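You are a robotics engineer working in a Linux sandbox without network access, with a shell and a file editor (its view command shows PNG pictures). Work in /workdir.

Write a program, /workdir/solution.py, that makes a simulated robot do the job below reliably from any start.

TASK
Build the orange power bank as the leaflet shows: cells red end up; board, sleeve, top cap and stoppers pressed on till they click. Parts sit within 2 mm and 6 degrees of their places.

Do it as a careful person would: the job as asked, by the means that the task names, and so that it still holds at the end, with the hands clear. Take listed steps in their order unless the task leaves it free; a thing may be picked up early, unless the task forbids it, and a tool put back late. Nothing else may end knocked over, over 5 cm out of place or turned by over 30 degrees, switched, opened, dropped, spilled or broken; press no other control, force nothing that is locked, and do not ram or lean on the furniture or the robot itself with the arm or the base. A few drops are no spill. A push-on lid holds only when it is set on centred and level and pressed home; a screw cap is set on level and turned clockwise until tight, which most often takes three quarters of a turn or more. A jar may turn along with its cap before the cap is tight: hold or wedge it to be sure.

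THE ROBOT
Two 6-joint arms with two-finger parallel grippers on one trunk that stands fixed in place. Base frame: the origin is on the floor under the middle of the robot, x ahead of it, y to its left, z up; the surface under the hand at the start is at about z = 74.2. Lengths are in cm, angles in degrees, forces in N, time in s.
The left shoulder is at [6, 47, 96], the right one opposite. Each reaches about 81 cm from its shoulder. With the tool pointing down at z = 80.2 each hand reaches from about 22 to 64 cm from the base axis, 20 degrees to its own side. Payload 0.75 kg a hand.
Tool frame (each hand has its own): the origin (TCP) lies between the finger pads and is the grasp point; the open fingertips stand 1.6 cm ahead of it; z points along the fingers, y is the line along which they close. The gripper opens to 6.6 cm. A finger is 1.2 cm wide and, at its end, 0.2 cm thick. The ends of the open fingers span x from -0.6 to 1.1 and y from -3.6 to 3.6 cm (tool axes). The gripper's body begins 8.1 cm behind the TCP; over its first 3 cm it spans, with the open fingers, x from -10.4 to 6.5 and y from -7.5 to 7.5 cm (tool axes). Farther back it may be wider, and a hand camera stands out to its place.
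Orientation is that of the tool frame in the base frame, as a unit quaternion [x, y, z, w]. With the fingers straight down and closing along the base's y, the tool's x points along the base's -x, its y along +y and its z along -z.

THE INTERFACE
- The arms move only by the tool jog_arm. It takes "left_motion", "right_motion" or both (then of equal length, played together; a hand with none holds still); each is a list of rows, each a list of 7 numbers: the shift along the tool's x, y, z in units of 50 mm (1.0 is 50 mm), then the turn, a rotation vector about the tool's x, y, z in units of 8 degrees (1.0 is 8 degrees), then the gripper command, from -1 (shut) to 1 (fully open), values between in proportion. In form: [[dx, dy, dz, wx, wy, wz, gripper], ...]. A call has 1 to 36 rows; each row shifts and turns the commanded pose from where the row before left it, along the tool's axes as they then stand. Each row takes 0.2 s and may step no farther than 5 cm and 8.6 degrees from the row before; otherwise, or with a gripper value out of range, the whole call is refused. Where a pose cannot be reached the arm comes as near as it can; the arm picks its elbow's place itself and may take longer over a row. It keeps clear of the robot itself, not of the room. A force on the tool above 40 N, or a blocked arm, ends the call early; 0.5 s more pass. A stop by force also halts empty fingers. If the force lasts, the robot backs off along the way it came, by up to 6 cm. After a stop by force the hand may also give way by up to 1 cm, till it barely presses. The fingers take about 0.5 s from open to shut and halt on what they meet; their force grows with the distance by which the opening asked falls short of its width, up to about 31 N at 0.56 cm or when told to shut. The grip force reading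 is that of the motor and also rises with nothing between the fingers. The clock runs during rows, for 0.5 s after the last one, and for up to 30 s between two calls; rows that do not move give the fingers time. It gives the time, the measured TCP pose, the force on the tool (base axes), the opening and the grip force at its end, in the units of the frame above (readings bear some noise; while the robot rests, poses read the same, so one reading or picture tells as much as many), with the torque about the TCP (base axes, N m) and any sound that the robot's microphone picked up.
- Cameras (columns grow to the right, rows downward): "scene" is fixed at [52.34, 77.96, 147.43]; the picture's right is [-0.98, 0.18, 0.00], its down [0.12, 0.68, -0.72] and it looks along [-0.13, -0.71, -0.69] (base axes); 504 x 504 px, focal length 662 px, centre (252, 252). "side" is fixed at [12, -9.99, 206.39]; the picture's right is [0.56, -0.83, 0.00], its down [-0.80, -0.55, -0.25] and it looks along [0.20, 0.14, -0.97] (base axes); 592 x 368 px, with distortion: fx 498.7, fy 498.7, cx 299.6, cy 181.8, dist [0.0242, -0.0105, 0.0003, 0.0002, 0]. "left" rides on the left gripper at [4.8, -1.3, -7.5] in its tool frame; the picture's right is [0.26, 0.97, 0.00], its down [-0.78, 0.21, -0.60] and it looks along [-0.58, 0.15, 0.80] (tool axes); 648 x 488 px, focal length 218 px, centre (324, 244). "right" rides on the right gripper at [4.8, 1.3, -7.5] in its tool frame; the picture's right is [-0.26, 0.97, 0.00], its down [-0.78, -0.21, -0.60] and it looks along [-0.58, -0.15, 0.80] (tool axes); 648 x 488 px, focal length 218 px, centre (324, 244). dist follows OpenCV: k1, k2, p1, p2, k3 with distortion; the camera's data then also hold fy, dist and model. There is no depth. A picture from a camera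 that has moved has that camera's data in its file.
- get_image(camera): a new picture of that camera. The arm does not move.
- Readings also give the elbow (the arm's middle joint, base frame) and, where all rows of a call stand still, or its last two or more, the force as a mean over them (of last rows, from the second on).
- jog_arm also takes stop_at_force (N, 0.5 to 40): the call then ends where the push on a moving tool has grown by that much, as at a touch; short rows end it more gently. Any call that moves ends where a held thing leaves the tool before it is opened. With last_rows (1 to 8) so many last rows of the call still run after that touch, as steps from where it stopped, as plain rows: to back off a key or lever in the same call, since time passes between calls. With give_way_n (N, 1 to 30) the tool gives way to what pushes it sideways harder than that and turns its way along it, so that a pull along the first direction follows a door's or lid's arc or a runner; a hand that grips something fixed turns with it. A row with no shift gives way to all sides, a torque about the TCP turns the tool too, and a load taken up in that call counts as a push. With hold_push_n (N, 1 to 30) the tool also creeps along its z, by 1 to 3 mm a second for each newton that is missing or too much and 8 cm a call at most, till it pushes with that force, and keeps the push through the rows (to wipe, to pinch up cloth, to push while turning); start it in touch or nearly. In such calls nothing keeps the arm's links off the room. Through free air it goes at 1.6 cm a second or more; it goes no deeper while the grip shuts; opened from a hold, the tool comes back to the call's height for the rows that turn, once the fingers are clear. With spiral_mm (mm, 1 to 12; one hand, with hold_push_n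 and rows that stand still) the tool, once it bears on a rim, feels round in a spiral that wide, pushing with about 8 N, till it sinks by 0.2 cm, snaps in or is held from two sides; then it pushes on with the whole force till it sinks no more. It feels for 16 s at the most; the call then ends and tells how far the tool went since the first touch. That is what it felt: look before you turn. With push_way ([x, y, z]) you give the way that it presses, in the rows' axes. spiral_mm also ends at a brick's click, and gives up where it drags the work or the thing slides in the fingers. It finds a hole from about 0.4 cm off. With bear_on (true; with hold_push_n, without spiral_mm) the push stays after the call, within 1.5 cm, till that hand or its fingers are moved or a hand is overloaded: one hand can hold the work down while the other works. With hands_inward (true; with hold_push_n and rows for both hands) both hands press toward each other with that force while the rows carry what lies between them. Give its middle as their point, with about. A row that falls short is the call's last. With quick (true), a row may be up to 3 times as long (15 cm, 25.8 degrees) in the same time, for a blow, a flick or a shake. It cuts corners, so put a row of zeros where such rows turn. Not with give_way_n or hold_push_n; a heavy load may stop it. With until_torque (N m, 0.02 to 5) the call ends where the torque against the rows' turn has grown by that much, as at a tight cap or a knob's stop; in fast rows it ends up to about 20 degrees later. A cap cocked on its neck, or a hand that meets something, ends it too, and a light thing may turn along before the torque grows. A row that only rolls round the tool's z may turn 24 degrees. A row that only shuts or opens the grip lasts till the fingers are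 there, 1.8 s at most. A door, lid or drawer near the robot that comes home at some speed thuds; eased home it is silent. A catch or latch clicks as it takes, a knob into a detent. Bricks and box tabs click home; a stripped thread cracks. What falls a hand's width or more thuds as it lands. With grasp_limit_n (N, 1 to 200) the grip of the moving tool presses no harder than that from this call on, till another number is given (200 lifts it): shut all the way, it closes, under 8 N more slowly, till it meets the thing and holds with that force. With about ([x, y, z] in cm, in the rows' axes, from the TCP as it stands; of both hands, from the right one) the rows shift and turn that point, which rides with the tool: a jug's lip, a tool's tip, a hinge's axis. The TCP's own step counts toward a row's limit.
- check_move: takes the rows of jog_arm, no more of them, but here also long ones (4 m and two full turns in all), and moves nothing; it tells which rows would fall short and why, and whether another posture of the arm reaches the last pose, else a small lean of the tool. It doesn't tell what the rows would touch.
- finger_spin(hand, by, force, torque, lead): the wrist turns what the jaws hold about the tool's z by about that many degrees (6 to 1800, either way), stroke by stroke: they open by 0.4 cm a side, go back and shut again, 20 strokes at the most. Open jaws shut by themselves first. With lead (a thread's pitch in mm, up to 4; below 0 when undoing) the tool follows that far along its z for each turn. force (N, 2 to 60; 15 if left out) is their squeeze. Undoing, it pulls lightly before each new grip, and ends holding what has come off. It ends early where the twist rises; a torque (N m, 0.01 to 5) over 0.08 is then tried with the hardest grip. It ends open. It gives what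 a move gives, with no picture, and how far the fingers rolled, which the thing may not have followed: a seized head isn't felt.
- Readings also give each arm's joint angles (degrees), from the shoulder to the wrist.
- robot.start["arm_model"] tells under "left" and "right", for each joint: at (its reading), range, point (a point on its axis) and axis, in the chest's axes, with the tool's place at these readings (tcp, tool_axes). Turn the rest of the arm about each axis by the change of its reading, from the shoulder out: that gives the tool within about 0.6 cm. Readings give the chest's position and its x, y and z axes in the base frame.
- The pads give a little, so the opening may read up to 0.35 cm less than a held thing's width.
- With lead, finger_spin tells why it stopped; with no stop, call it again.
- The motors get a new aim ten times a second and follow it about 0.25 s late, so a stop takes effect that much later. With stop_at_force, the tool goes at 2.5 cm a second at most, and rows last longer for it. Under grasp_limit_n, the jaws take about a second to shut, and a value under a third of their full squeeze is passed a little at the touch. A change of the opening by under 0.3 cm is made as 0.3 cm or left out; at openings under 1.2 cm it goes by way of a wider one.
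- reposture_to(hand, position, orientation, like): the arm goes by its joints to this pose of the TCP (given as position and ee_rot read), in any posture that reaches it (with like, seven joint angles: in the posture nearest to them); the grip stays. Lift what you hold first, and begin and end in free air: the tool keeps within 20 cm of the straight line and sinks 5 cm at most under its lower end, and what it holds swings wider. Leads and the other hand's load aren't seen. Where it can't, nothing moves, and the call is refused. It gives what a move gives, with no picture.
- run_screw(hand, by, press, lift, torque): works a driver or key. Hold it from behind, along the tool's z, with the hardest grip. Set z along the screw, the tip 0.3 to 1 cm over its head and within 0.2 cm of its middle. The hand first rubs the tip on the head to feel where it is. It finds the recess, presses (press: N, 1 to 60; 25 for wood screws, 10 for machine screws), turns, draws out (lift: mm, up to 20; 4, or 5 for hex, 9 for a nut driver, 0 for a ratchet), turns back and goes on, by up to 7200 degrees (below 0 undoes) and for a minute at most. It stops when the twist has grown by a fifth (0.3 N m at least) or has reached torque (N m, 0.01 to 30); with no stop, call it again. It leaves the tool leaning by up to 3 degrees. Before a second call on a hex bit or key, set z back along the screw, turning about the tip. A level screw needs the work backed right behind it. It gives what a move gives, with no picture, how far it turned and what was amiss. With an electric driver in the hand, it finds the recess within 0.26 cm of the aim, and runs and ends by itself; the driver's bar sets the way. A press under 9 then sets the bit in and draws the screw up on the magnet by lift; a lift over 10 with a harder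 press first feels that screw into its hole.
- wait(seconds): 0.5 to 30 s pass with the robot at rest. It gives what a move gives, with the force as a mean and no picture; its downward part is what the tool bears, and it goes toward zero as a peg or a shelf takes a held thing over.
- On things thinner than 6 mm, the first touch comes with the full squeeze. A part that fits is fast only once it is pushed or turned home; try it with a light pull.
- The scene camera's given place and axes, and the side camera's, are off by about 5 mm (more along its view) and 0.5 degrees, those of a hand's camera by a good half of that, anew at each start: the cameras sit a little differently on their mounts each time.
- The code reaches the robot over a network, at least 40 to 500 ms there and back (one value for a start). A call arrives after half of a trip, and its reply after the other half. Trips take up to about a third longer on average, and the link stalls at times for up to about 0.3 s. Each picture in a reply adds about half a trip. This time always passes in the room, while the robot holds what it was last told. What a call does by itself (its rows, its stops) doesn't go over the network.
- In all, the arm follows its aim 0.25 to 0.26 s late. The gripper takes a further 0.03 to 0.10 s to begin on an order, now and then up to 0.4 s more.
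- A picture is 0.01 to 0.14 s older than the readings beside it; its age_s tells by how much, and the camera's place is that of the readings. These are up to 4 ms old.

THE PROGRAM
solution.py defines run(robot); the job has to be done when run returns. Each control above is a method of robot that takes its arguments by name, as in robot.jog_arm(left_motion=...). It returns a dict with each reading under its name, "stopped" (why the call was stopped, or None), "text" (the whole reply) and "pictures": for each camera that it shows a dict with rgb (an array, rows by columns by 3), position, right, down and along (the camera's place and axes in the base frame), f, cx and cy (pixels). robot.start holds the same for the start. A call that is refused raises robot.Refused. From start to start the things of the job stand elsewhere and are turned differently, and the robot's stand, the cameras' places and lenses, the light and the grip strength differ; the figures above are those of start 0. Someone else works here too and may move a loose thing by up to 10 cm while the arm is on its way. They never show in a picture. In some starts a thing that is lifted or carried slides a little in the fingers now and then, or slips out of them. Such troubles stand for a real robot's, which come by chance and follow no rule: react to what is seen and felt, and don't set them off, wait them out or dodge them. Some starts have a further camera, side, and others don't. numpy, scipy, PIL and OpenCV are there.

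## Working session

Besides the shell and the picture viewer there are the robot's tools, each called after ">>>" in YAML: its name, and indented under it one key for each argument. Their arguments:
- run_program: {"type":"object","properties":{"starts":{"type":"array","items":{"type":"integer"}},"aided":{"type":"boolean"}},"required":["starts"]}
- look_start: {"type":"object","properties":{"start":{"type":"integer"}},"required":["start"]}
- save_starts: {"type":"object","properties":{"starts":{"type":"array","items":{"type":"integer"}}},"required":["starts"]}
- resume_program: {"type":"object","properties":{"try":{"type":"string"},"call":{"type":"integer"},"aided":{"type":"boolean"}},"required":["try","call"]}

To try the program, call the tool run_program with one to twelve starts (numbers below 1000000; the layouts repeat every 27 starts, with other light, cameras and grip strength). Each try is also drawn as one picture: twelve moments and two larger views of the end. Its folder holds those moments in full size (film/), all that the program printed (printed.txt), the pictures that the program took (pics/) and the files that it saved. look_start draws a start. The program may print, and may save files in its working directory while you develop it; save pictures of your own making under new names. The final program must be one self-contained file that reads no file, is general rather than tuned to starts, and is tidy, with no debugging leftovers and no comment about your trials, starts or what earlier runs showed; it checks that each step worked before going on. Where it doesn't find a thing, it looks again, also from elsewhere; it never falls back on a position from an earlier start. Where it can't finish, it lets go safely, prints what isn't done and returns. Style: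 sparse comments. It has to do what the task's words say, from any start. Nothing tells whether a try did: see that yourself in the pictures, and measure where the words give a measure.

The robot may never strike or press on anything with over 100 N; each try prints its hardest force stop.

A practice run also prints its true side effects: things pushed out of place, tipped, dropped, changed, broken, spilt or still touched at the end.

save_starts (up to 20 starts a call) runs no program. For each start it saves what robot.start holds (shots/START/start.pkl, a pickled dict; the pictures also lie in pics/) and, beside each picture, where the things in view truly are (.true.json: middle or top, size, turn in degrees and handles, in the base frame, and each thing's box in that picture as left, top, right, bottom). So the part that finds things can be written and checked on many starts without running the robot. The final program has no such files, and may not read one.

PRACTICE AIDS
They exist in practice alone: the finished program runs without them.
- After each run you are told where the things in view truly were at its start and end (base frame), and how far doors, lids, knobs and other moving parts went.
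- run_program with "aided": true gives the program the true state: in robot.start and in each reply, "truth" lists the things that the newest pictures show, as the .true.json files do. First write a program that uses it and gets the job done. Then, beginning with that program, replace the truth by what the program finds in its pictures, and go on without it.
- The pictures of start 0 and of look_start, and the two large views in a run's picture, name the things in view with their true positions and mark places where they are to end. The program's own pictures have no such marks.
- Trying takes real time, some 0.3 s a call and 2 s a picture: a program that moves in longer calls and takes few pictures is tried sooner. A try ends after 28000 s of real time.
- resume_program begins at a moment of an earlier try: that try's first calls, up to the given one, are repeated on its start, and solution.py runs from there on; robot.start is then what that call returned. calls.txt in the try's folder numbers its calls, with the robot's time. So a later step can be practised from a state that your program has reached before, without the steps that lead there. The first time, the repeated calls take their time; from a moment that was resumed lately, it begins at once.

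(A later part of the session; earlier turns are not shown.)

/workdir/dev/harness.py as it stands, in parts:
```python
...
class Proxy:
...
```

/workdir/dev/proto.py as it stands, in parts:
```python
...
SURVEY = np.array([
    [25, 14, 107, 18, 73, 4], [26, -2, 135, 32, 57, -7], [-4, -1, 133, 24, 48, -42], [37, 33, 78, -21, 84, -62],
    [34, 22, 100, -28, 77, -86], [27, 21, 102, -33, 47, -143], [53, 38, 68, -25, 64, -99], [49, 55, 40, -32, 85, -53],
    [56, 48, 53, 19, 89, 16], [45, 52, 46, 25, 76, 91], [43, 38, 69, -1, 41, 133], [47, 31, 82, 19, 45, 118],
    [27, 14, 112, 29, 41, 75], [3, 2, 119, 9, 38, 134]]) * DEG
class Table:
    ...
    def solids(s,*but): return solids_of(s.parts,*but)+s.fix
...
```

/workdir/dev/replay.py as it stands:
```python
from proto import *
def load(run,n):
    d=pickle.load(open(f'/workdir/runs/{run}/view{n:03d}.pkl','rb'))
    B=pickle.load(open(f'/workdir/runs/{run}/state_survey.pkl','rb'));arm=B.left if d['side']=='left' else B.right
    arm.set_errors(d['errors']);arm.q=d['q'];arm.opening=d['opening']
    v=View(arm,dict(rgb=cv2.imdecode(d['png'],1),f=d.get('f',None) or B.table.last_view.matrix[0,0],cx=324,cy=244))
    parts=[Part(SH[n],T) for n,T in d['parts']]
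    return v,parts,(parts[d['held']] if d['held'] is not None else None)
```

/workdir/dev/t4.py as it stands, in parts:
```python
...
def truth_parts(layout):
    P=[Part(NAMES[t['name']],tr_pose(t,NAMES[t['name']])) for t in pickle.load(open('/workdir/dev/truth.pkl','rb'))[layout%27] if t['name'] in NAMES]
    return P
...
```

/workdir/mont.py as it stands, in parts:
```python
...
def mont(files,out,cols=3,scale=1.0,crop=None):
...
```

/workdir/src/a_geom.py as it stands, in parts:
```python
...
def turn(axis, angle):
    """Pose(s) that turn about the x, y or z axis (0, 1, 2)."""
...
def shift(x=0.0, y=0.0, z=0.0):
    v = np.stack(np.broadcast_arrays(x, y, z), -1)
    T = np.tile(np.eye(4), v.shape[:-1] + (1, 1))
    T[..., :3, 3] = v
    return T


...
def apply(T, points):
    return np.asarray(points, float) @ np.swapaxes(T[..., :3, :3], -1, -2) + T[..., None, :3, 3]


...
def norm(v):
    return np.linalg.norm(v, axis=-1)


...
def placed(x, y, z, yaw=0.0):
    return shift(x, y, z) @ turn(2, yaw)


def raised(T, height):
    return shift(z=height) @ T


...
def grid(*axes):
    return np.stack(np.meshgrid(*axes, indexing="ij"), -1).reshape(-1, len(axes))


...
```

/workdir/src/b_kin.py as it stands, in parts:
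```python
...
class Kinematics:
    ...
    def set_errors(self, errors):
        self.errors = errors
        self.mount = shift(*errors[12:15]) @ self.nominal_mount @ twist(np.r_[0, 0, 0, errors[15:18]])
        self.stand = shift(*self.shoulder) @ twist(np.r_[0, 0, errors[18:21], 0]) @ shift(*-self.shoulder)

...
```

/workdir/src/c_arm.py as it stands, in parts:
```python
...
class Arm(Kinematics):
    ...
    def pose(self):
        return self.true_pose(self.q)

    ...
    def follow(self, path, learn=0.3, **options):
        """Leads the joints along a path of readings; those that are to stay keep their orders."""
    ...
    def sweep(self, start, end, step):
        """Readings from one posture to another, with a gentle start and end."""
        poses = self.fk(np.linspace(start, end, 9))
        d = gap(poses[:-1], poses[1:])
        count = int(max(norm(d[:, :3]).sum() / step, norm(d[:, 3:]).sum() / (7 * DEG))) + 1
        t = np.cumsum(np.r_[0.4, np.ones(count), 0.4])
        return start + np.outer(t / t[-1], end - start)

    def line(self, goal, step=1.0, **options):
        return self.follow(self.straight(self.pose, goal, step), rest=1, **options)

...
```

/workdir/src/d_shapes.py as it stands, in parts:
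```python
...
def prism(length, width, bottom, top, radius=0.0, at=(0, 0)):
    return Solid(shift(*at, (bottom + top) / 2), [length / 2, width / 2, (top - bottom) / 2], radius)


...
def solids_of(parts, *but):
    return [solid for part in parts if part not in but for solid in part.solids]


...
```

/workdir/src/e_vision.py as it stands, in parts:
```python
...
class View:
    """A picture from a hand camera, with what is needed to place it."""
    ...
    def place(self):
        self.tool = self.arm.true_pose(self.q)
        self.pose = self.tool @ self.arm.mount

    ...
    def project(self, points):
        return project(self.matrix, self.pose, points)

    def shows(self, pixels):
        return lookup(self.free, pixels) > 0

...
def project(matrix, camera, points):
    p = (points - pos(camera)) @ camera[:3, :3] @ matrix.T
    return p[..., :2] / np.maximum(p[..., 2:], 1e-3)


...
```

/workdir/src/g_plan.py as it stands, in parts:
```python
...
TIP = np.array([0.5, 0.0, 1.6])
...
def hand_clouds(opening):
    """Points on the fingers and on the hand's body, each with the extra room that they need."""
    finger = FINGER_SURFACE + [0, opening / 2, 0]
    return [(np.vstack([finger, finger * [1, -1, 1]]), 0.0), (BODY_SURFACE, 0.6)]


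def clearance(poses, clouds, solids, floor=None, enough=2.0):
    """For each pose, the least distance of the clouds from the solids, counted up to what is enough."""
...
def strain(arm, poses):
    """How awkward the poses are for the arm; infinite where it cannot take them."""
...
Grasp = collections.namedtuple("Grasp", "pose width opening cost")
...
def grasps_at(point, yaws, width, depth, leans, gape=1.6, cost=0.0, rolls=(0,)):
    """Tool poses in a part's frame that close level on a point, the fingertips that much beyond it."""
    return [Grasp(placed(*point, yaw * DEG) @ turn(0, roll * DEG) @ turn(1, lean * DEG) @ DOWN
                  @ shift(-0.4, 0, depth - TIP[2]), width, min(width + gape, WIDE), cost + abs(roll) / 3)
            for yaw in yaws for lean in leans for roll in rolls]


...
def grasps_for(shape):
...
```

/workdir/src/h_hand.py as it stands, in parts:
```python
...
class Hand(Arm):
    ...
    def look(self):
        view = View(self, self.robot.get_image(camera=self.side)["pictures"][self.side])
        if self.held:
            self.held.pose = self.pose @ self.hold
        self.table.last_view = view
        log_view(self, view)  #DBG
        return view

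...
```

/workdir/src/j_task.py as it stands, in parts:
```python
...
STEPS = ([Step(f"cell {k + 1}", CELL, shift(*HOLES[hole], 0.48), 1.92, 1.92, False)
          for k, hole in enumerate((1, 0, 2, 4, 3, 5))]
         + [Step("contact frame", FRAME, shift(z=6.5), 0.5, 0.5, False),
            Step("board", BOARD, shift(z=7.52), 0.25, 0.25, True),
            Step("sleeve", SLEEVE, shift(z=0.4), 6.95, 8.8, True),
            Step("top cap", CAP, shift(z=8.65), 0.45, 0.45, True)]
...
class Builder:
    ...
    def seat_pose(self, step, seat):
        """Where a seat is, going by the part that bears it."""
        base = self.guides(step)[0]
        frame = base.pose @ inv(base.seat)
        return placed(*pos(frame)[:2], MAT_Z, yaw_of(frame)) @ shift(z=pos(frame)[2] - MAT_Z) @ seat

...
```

```bash
cd /workdir; python3 - <<'E'
import sys; sys.path.insert(0,'/workdir/dev')
from proto import *
B=pickle.load(open('runs/022_start14/state_9.pkl','rb'));P=B.table.parts;L=B.left;S=P[11]
print(S.pose,len(grasps_for(STOPPER)))
seat=B.seat_pose(STEPS[10],STEPS[10].seat);print(seat,P[10].pose)
for g in grasps_for(STOPPER):
    if g.pose[2,2]<-.98:
        T=S.pose@g.pose
        print(g.width,strain(L,T[None]),clearance(T@shift(z=[0,-1,-2.5,-4]),hand_clouds(g.opening),B.table.solids(S),MAT_Z-.3),clearance((seat@g.pose)[None],hand_clouds(g.width+.6),B.table.solids(S)))
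E
python3 - <<'E'
import cv2,numpy as np,glob
fs=['dbg_051_see','dbg_052_held','dbg_054_see','dbg_057_held','dbg_057_stack','dbg_059_after','dbg_062_stack','dbg_064_after']
ims=[cv2.resize(cv2.imread(f'/workdir/runs/022_start14/{f}.jpg'),(450,450)) for f in fs]
cv2.imwrite('/workdir/v/m.png',np.vstack([np.hstack(ims[:4]),np.hstack(ims[4:])]))
E
```

```text
[[ 0.47 -0.88 -0.   25.07]
 [ 0.88  0.47 -0.   33.42]
 [ 0.   -0.    1.   74.2 ]
 [ 0.    0.    0.    1.  ]] 76
[[-0.77  0.63  0.   43.89]
 [-0.63 -0.77  0.   20.15]
 [ 0.    0.    1.   83.35]
 [ 0.    0.    0.    1.  ]] [[-0.77  0.63  0.   42.34]
 [-0.63 -0.77  0.   18.88]
 [ 0.    0.    1.   82.85]
 [ 0.    0.    0.    1.  ]]
1.8 [2.72] [-0.74  0.25  1.22  2.  ] [0.08]
1.8 [inf] [-0.05  0.95  2.    2.  ] [0.15]
1.8 [inf] [0.36 1.31 2.   2.  ] [0.1]
1.8 [inf] [0.32 1.31 2.   2.  ] [0.08]
1.8 [inf] [-0.05  0.95  2.    2.  ] [0.15]
1.8 [2.49] [-1.23 -0.24  1.25  2.  ] [0.1]
1.0 [inf] [0.55 1.54 2.   2.  ] [0.08]
1.0 [inf] [-0.05  0.95  2.    2.  ] [0.15]
1.0 [inf] [-1.23 -0.24  1.25  2.  ] [0.1]
1.0 [inf] [-0.93 -1.02  0.35  1.84] [0.08]
1.0 [inf] [-0.21 -0.14  1.19  2.  ] [0.15]
1.0 [1.65] [0.53 0.98 2.   2.  ] [0.1]
```

View /workdir/v/m.png

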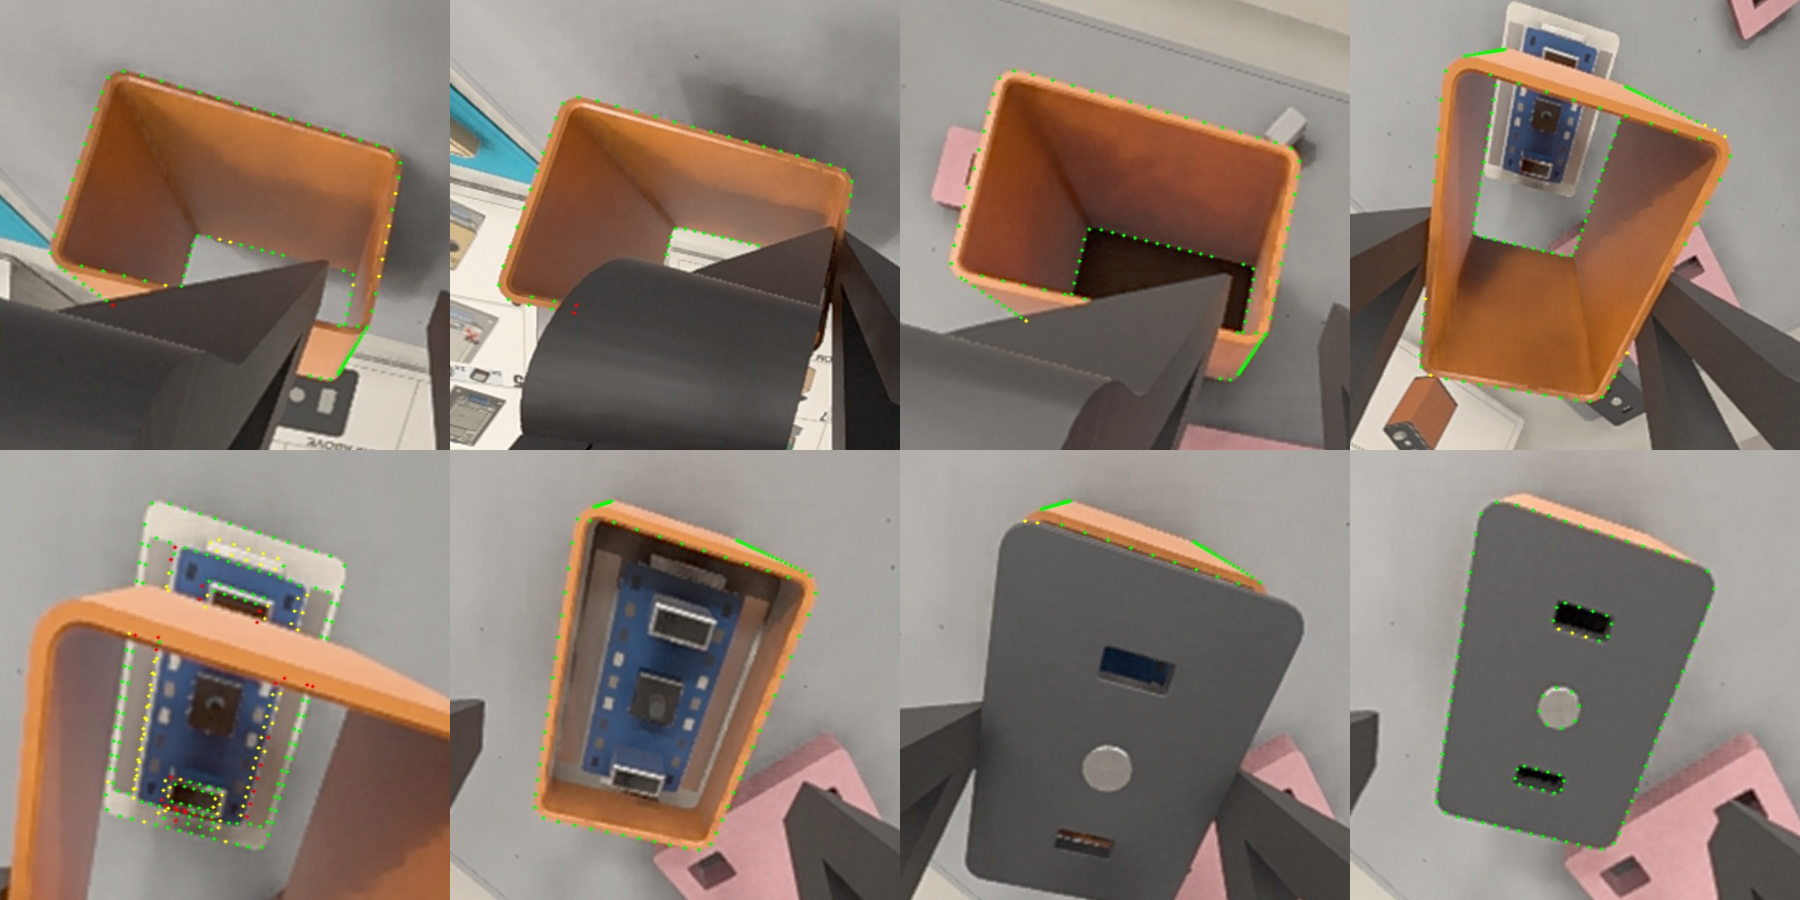

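```bash
cd /workdir; cat > dev/r2.py <<'E'
from replay import *
ims=[]
for n in (2,3,6,7,12,14):
    v,P,h=load('019_start14',n)
    im=(255*(v.rgb[...,::-1]/255.)**.6).astype(np.uint8).copy()
    for x,z,c in((17,83,(0,0,255)),(17,74,(255,0,0))):
        p=np.c_[np.full(60,x),np.linspace(-20,80,60),np.full(60,z)]
        for u in v.project(p):
            if abs(u).max()<2000: cv2.circle(im,tuple(map(int,u)),1,c,-1)
    ims.append(im)
mont(ims,'v/m.png',3)
T=pickle.load(open('dev/truth.pkl','rb'))
print(T[0][1])
for k in range(27):
    print(k,[(t['name'][:9],t['tilt'],round(t['centre'][2]-t['size'][2]/2-74.2,1)) for t in T[k] if t['name'] in NAMES and t['name']!='case sleeve' and (abs(t['tilt'])>2 or abs(t['centre'][2]-t['size'][2]/2-74.2)>.12)],[t['tilt'] for t in T[k] if t['name']=='case sleeve'])
E
python3 dev/r2.py
```

```text
{'name': 'lithium cell', 'centre': [55.4, 36.9, 77.4], 'size': [1.8, 1.8, 6.5], 'yaw': 174.0, 'tilt': 0, 'foot_top_z': [74.2, 80.7], 'box': [368, 241, 383, 267]}
0 [('charger b', 10, 0.5)] [90]
1 [] [90]
2 [('lithium c', 90, -2.5)] [90]
3 [('charger b', 10, 0.5)] [90]
4 [('dust stop', 12, -0.1)] [90]
5 [('charger b', 8, 0.4)] [90]
6 [('lithium c', 90, -2.5)] [90]
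7 [('dust stop', 90, -0.3)] [90]
8 [('charger b', 0, 0.7)] [90]
9 [('top cap', 3, -0.1)] [90]
10 [] [90]
11 [] [90]
12 [('top cap', 3, 0.0)] [90]
13 [('charger b', 18, 0.4)] [90]
14 [('charger b', 0, 0.7)] [90]
15 [] [90]
16 [] [90]
17 [('charger b', 8, 0.4)] [90]
18 [('charger b', 0, 0.7)] [90]
19 [] [90]
20 [] [90]
21 [('dust stop', 92, -0.1)] [90]
22 [] [90]
23 [] [90]
24 [] [90]
25 [] [90]
26 [] [90]
```

View /workdir/v/m.png

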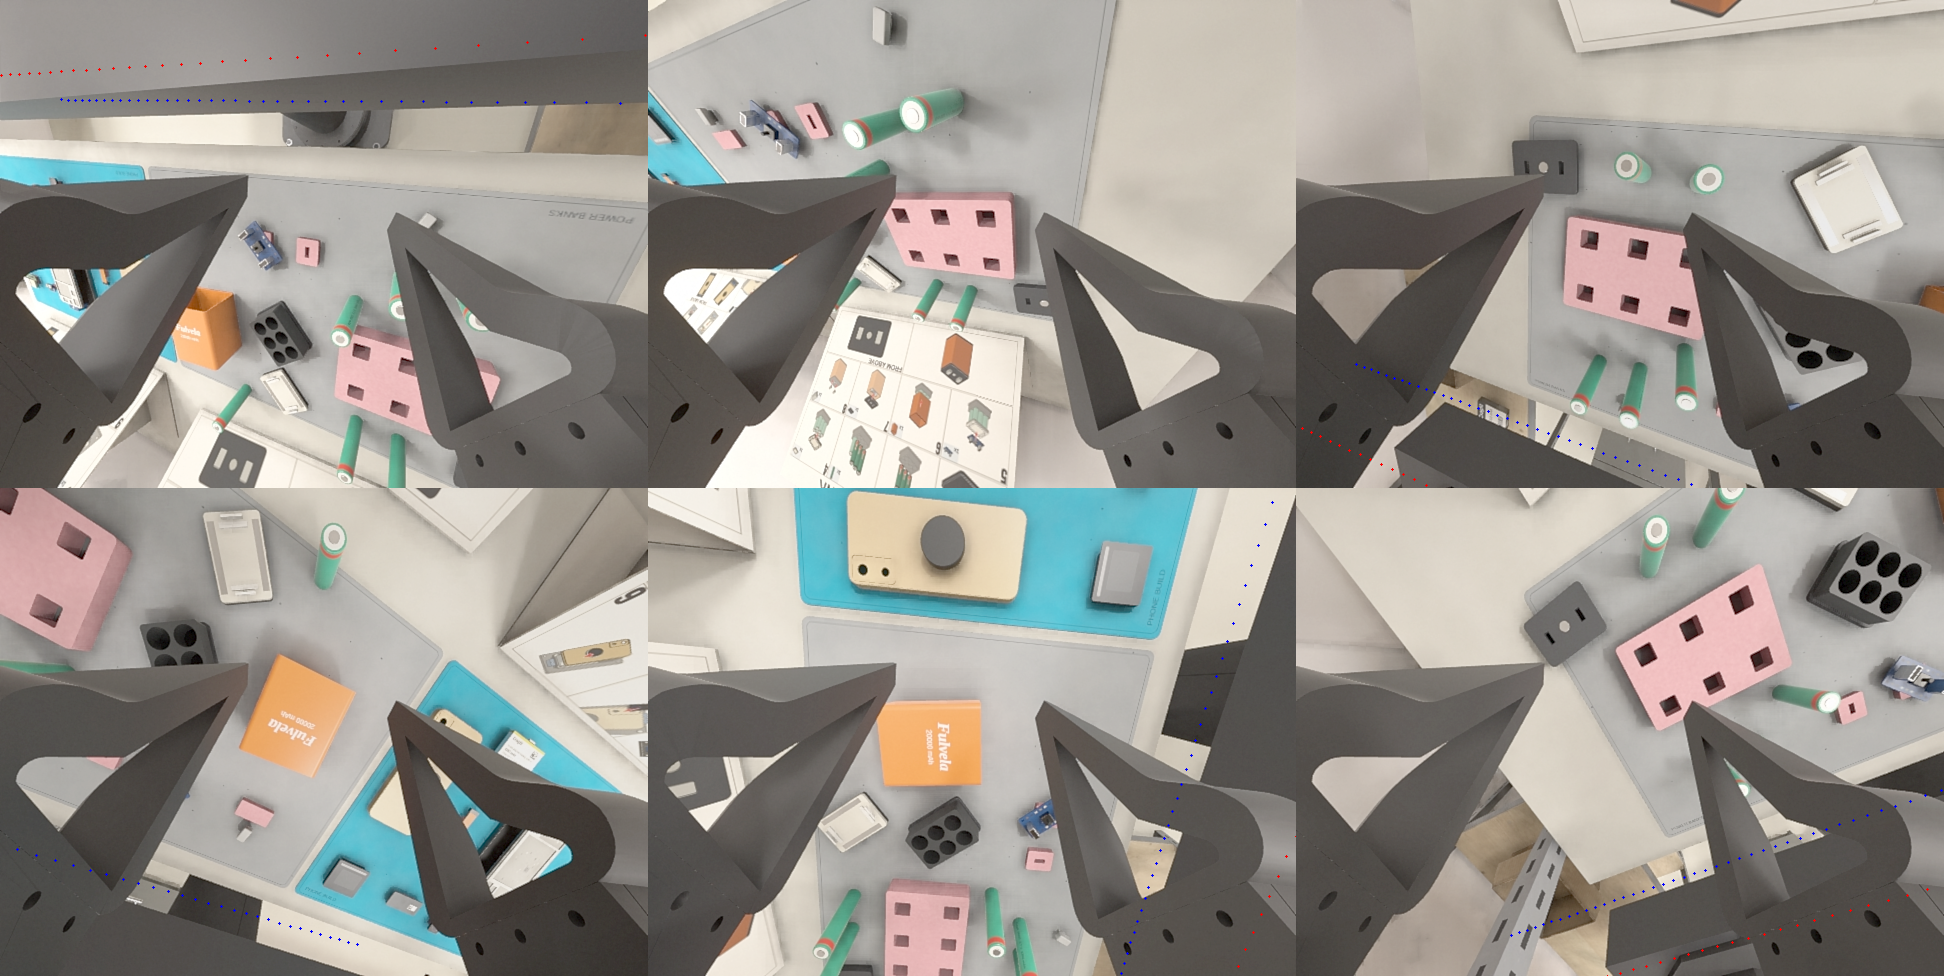

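```bash
cd /workdir; cat > dev/r3.py <<'E'
from replay import *
B=pickle.load(open('runs/019_start14/state_survey.pkl','rb'));E=B.left.errors.copy()
def ray(n,u):
    v,_,_=load('019_start14',n);v.arm.set_errors(E);v.place()
    d=v.pose[:3,:3]@np.linalg.inv(v.matrix)@[*u,1];return pos(v.pose),d
for n,us in [(2,[(0,103),(647,49),(647,104),(200,113)]),(7,[(0,382),(375,487)]),(12,[(647,27),(559,487)]),(6,[(133,413),(326,487),(100,440)]),(14,[(313,422),(500,377)])]:
    for u in us:
        o,d=ray(n,u);print(n,u,o,[ (z,np.round((o+d*(z-o[2])/d[2])[:2],1).tolist()) for z in (72,76,80,84,88)])
E
python3 dev/r3.py
```

```text
2 (0, 103) [21.56 31.26 96.2 ] [(72, [12.6, -44.9]), (76, [14.1, -32.3]), (80, [15.6, -19.7]), (84, [17.1, -7.2]), (88, [18.5, 5.4])]
2 (647, 49) [21.56 31.26 96.2 ] [(72, [12.1, 45.2]), (76, [13.6, 42.9]), (80, [15.2, 40.6]), (84, [16.8, 38.3]), (88, [18.3, 36.0])]
2 (647, 104) [21.56 31.26 96.2 ] [(72, [15.3, 46.4]), (76, [16.4, 43.9]), (80, [17.4, 41.4]), (84, [18.4, 38.9]), (88, [19.4, 36.4])]
2 (200, 113) [21.56 31.26 96.2 ] [(72, [15.2, 5.3]), (76, [16.2, 9.6]), (80, [17.3, 13.9]), (84, [18.4, 18.2]), (88, [19.4, 22.5])]
7 (0, 382) [45.99  9.56 98.28] [(72, [8.2, 28.2]), (76, [14.0, 25.3]), (80, [19.7, 22.5]), (84, [25.5, 19.7]), (88, [31.2, 16.8])]
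7 (375, 487) [45.99  9.56 98.28] [(72, [10.4, -27.3]), (76, [15.8, -21.7]), (80, [21.2, -16.1]), (84, [26.6, -10.5]), (88, [32.1, -4.9])]
12 (647, 27) [40.03  2.23 97.59] [(72, [10.4, -17.1]), (76, [15.0, -14.0]), (80, [19.7, -11.0]), (84, [24.3, -8.0]), (88, [28.9, -5.0])]
12 (559, 487) [40.03  2.23 97.59] [(72, [-0.6, 42.5]), (76, [5.8, 36.2]), (80, [12.1, 29.9]), (84, [18.5, 23.6]), (88, [24.8, 17.3])]
6 (133, 413) [51.91 31.83 96.12] [(72, [1.1, 73.3]), (76, [9.5, 66.4]), (80, [17.9, 59.6]), (84, [26.4, 52.7]), (88, [34.8, 45.8])]
6 (326, 487) [51.91 31.83 96.12] [(72, [4.9, 32.0]), (76, [12.7, 31.9]), (80, [20.5, 31.9]), (84, [28.3, 31.9]), (88, [36.1, 31.9])]
6 (100, 440) [51.91 31.83 96.12] [(72, [-13.5, 85.8]), (76, [-2.7, 76.8]), (80, [8.2, 67.9]), (84, [19.0, 58.9]), (88, [29.9, 50.0])]
14 (313, 422) [46.22 41.46 99.88] [(72, [9.5, 65.0]), (76, [14.7, 61.7]), (80, [20.0, 58.3]), (84, [25.3, 54.9]), (88, [30.6, 51.5])]
14 (500, 377) [46.22 41.46 99.88] [(72, [5.8, 32.6]), (76, [11.6, 33.8]), (80, [17.4, 35.1]), (84, [23.2, 36.4]), (88, [29.0, 37.7])]
```

```bash
cd /workdir; python3 - <<'E'
def sub(f,a,b,n=1):
    s=open(f).read();assert a in s,(f,a);open(f,'w').write(s.replace(a,b) if n==0 else s.replace(a,b,n))
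sub('src/g_plan.py','''    """Tool poses in a part's frame that close level on a point, the fingertips that much beyond it."""
    return [Grasp(placed(*point, yaw * DEG) @ turn(0, roll * DEG) @ turn(1, lean * DEG) @ DOWN
                  @ shift(-0.4, 0, depth - TIP[2]), width, min(width + gape, WIDE), cost + abs(roll) / 3)
            for yaw in yaws for lean in leans for roll in rolls]
''','''    """Tool poses in a part's frame that close level on a point, the fingertips that much beyond it."""
    return [Grasp(placed(*point, yaw * DEG) @ turn(0, roll * DEG) @ turn(1, lean * DEG) @ DOWN
                  @ shift(-0.45, 0, depth - TIP[2]), width, min(width + gape, WIDE), cost + abs(roll) / 3)
            for yaw in yaws for lean in leans for roll in rolls]
''')
E
cat > dev/reach.py <<'E'
from proto import *
T=pickle.load(open('dev/truth.pkl','rb'))
B=pickle.load(open('runs/019_start14/state_survey.pkl','rb'));L,R=B.left,B.right;L.set_errors(L.errors*0)
fix=[prism(30,140,60,76.5,at=(-0.5,0))]+[prism(16,16,70,104,8,at=(6,y)) for y in(47,-47)]
def best(arm,p,P):
    G=grasps_for(p.shape);picks=p.pose@np.array([g.pose for g in G]);c=strain(arm,picks)
    for i in np.argsort(c):
        if not np.isfinite(c[i]): break
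        way=picks[i]@shift(z=[0,-1,-2.5,-4])
        if np.isfinite(strain(arm,np.array([way[-1],raised(way[0],2.5)]))).all() and clearance(way,hand_clouds(G[i].opening),solids_of(P,p)+fix,MAT_Z-.3).min()>.1:
            return c[i],np.arccos(-picks[i][2,2])/DEG
    return np.inf,0
for k in range(27):
    P=truth_parts(k);o=[]
    for i,p in enumerate(P):
        a=best(L,p,P)
        if a[0]>3.2 or i==0:
            b=best(R,p,P);m=pos(p.middle)
            o.append('%s(%.0f,%.0f) L%.0f:%.1f/%.0f R%.0f:%.1f/%.0f'%(p.shape.name,*m[:2],norm((m-L.shoulder)[:2]),*a,norm((m-R.shoulder)[:2]),*b) if a[0]>3.2 else 'c%.0f'%norm((m-L.shoulder)[:2]))
    lf=[t for t in T[k] if t['name']=='leaflet']
    print(k,' | '.join(o))
E
python3 dev/reach.py
```

```text
0 c58 | frame(50,-2) L66:inf/0 R63:1.6/18
1 c47 | stopper(53,6) L63:inf/0 R71:inf/0
2 c52
3 c45 | sleeve(54,-2) L69:inf/0 R66:2.9/30
4 carrier(54,-4) L70:inf/0 R65:2.1/24 | sleeve(58,19) L59:inf/0 R84:inf/0 | stopper(59,8) L66:3.3/36 R76:inf/0
5 carrier(56,-3) L70:inf/0 R66:inf/0 | sleeve(56,16) L59:inf/0 R81:inf/0
6 c50 | cell(61,46) L55:inf/0 R109:inf/0 | sleeve(57,3) L68:inf/0 R72:4.7/45
7 c30 | stopper(59,6) L67:inf/0 R75:inf/0
8 c58 | sleeve(53,-2) L68:inf/0 R65:3.3/30 | stopper(58,6) L66:3.4/36 R74:inf/0
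9 c36 | frame(52,7) L61:inf/0 R71:inf/0 | board(52,-2) L68:inf/0 R65:2.2/24
10 c57
11 c57 | cap(30,19) L37:3.4/30 R70:inf/0
12 c55 | frame(52,4) L63:inf/0 R69:inf/0
13 c56
14 c46
15 c47
16 c44 | sleeve(55,-3) L70:inf/0 R66:inf/0
17 c62 | cell(57,-5) L73:5.6/42 R66:2.0/24
18 c55 | sleeve(38,10) L49:inf/0 R65:2.3/30
19 c45 | frame(41,-5) L63:inf/0 R55:0.4/12
20 c44
21 c58 | board(57,4) L67:inf/0 R72:inf/0 | sleeve(56,35) L51:inf/0 R96:inf/0 | stopper(59,-2) L72:inf/0 R69:inf/0
22 c56 | frame(60,-4) L75:inf/0 R69:inf/0 | sleeve(59,5) L68:inf/0 R74:inf/0
23 c47 | board(55,-1) L68:inf/0 R67:inf/0
24 c51 | sleeve(50,3) L63:inf/0 R67:3.1/30
25 c53 | board(42,-5) L63:inf/0 R55:0.4/12 | sleeve(55,15) L59:inf/0 R79:inf/0
26 c62 | board(56,-4) L71:inf/0 R66:inf/0
```

```bash
cd /workdir; cat > dev/reach.py <<'E'
from proto import *
T=pickle.load(open('dev/truth.pkl','rb'))
B=pickle.load(open('runs/019_start14/state_survey.pkl','rb'));L,R=B.left,B.right;L.set_errors(L.errors*0)
print(L.links,L.hand,L.crank/DEG)
fix=[prism(30,140,60,76.5,at=(-0.5,0))]+[prism(16,16,70,104,8,at=(6,y)) for y in(47,-47)]
def ga(points,yaws,skews,width,depth,leans,gape=1.6,cost=0):
    return [Grasp(placed(*p,(y+s)*DEG)@turn(1,l*DEG)@DOWN@shift(-.45,0,depth-1.6),width,min(width/np.cos(s*DEG)+gape+abs(s)/25,WIDE),cost+abs(s)/5) for p in points for y in yaws for s in skews for l in leans]
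SK=(0,-10,10,-20,20)
G={CARRIER:ga([(x,0,1.5) for x in(-1.5,0,1.5)],(0,180),SK,4.7,.7,LEANS),
 FRAME:ga([(x,0,.55) for x in(-1.5,0,1.5)],(0,180),SK,4.7,.3,LEANS),
 CAP:ga([(x,0,.8) for x in(-1.5,0,1.5)],(0,180),SK,5.2,.25,LEANS),
 BOARD:ga([(0,0,1.1)],(90,270),(0,),4.7,.45,LEANS)+ga([(x,0,1.1) for x in(-2,2)],(0,180),SK,1.45,.45,LEANS,cost=1),
 STOPPER:ga([(0,0,.9)],(0,180),SK,1.8,.25,LEANS)+ga([(0,0,.9)],(90,270),SK,1.,.25,LEANS),
 CELL:grasps_for(CELL)}
S=[]
for x,y,(z,mid),sk,l in itertools.product((-3.61,3.61),(-1.6,-1.1,-.4,.4,1.1,1.6),((7.9,0),(.8,180)),(0,-15,15,-30,30),(-56,-50,-45,-38,38,45,50,56)):
  for yaw in(90,270):
    S.append(Grasp(shift(x,y,z)@turn(1,sk*DEG)@turn(2,yaw*DEG)@turn(1,(mid+l)*DEG)@DOWN@shift(-.45,0,.7-1.6),.18,2.4+abs(sk)/25,abs(sk)/6))
G[SLEEVE]=S
for s in G:
    n=len(G[s]);G[s]=[g for g in G[s] if clearance(g.pose@shift(z=[0,-1,-2]),hand_clouds(g.opening),s.solids).min()>.12];print(s.name,n,len(G[s]))
def best(arm,p,P):
    g=G[p.shape];picks=p.pose@np.array([a.pose for a in g]);c=strain(arm,picks)+[a.cost for a in g];n=np.isfinite(c).sum()
    for i in np.argsort(c):
        if not np.isfinite(c[i]): break
        way=picks[i]@shift(z=[0,-1,-2.5,-4])
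        if np.isfinite(strain(arm,np.array([way[-1],raised(way[0],2.5)]))).all() and clearance(way,hand_clouds(g[i].opening),solids_of(P,p)+fix,MAT_Z-.3).min()>.1:
            return c[i],np.arccos(-picks[i][2,2])/DEG,g[i].cost
    return np.inf,n,0
for k in range(27):
    P=truth_parts(k);o=[]
    for i,p in enumerate(P):
        Q=[q for j,q in enumerate(P) if j>=i or (q.shape is p.shape)]
        a=best(L,p,Q)
        if a[0]>4.5:
            b=best(R,p,Q);m=pos(p.middle)
            o.append('%s(%.0f,%.0f) L%.0f:%.1f/%.0f/%.0f R%.0f:%.1f/%.0f/%.0f'%(p.shape.name,*m[:2],norm((m-L.shoulder)[:2]),*a,norm((m-R.shoulder)[:2]),*b))
    if o: print(k,' | '.join(o))
E
python3 dev/reach.py
```

```text
[30.59 30.  ] 19.971965351462032 11.231745933567014
carrier 570 506
frame 570 562
cap 570 498
board 418 418
stopper 380 380
cell 456 456
sleeve 1920 520
0 frame(50,-2) L66:inf/0/0 R63:1.4/18/0
3 sleeve(54,-2) L69:8.1/34/5 R66:4.0/34/0
4 carrier(54,-4) L70:inf/0/0 R65:1.7/18/0 | sleeve(58,19) L59:8.0/34/5 R84:inf/0/0
5 carrier(56,-3) L70:8.1/36/4 R66:7.5/36/4 | sleeve(56,16) L59:8.0/34/5 R81:inf/0/0
6 cell(61,46) L55:inf/24/0 R109:inf/0/0
7 stopper(59,6) L67:inf/0/0 R75:inf/0/0
8 sleeve(53,-2) L68:8.2/34/5 R65:4.4/34/0
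9 board(52,-2) L68:inf/36/0 R65:2.2/24/0
12 frame(52,4) L63:4.6/30/2 R69:7.4/36/4
17 cell(57,-5) L73:7.4/54/0 R66:2.0/24/0
18 sleeve(38,10) L49:5.9/34/2 R65:2.7/34/0
21 stopper(59,-2) L72:inf/0/0 R69:inf/4/0
22 frame(60,-4) L75:inf/0/0 R69:inf/0/0
23 board(55,-1) L68:4.6/36/1 R67:5.1/48/0
24 sleeve(50,3) L63:5.6/34/2 R67:4.3/34/0
26 board(56,-4) L71:inf/0/0 R66:3.2/24/1
```

```bash
cd /workdir; cat > dev/cov.py <<'E'
from proto import *
B=pickle.load(open('runs/019_start14/state_survey.pkl','rb'));L,R=B.left,B.right;L.set_errors(L.errors*0)
v0=B.table.last_view
path=np.vstack([L.sweep(a,b,1) for a,b in zip(SURVEY,np.roll(SURVEY,-1,0))])
pts=np.concatenate([apply(L.fk(path),c) for c,_ in hand_clouds(6.6)],1)
print('min z',pts[...,2].min(),'wall',(pts[...,0]-(pts[...,2]-74)*np.tan(20*DEG)).max(),'minx',pts[...,0].min())
G=grid(np.arange(20,68,4),np.arange(-12,58,4),[75.]);cnt=np.zeros(len(G));best=np.zeros(len(G))
L.opening=6.6
for q in SURVEY:
    L.q=q;v=View(L,dict(rgb=v0.rgb,f=218,cx=324,cy=244));u=v.project(G);loc=apply(inv(v.pose),G);d=norm(loc)
    steep=(pos(v.pose)[2]-75)/d
    ok=v.shows(u)&(loc[:,2]>1)&(steep>.55);cnt+=ok
    print(pos(v.pose),pos(v.tool))
print(np.arange(-12,58,4));print(cnt.reshape(12,-1).astype(int))
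T=pickle.load(open('dev/truth.pkl','rb'))
print([(k,t['centre'][:2],t['yaw']) for k in range(27) for t in T[k] if t['name']=='leaflet'])
E
python3 dev/cov.py
```

```text
min z 84.16726779401718 wall 50.67836232837764 minx 18.930153562700987
[32.35 28.44 98.18] [34.69 27.11 89.64]
[21.92 30.79 95.97] [24.68 28.01 87.93]
[29.52 45.71 93.59] [34.94 42.97 87.01]
[45.63 27.17 97.95] [45.94 25.81 89.11]
[43.59 33.81 97.49] [41.71 33.93 88.74]
[52.44 31.37 96.47] [50.8  33.1  87.85]
[46.31  9.07 98.32] [45.72  6.89 89.65]
[48.7  12.23 96.74] [52.1  10.04 88.75]
[28.33  2.2  95.81] [29.95 -0.14 87.32]
[41.9  -2.14 96.38] [42.18 -0.76 87.54]
[49.66  2.78 98.77] [51.82  4.58 90.27]
[40.56  1.78 97.99] [40.8   2.94 89.12]
[39.77 20.41 96.61] [41.22 21.92 87.91]
[ 47.22  41.61 100.54] [45.8  42.99 91.81]
[-12  -8  -4   0   4   8  12  16  20  24  28  32  36  40  44  48  52  56]
[[ 3  4  5  6  6  5  5  6  4  4  4  4  3  3  3  1  2  2]
 [ 2  4  5  7  6  6  6  7  7  5  6  6  4  4  4  3  2  2]
 [ 3  4  5  6  5  7  4  6  8  8  6  6  5  5  5  4  3  2]
 [ 4  4  6  7  6  6  7  7  8  8  7  6  5  4  4  5  5  3]
 [ 5  5  7  6  4  6  6  7  9  6  8  9  7  7  6  6  5  3]
 [ 6  6  6  6  5  7  7 10 11 10 10 10  7  6  6  6  5  3]
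 [ 5  6  7  7  4  6  7 11 11  9 11 10  9  6  6  3  4  3]
 [ 5  5  5  7  6  6  9 11 10 10 10 11  8  6  6  3  3  0]
 [ 5  4  6  6  6  7  9  9  9 11 10 10  9  7  5  3  1  1]
 [ 6  5  6  6  6  7  7  7  7  8  8  8  8  6  6  4  2  2]
 [ 5  4  5  5  4  6  6  7  6  7  6  6  7  5  5  2  2  2]
 [ 4  4  4  4  4  5  5  6  5  5  5  5  4  6  3  2  2  2]]
[(13, [72.3, 29.3], -95.0), (16, [73.2, 21.9], -89.0)]
```

```bash
cd /workdir; cat > solution.py <<'E'
import sys; sys.path.insert(0,'/workdir/dev')
from proto import *
def run(robot):
    n=int(os.getcwd().split('start')[1].split('_')[0])
    tb=Table();B=Builder(Proxy(robot),tb);L,R=B.left,B.right;R.line(shift(22,-35,110)@DOWN,4)
    out={'start':{k:v for k,v in robot.start.items() if k not in('pictures','truth')}}
    import h_hand;h_hand.log_view=lambda *a:0
    for A in (L,R)[:2 if n%27 in(0,4,21,22) else 1]:
        V=[]
        if A is R: L.follow(L.sweep(L.q,L.ik(shift(22,35,110)@DOWN),4),rest=1)
        for q in SURVEY:
            A.follow(A.sweep(A.q,q,4),rest=1);v=A.look();V.append((v.q,cv2.imencode('.png',v.rgb)[1],v.matrix[0,0]))
        out[A.side]=V
    pickle.dump(out,open(f'/workdir/dev/sv_{n}.pkl','wb'))
E
```

```text
(no output)
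```

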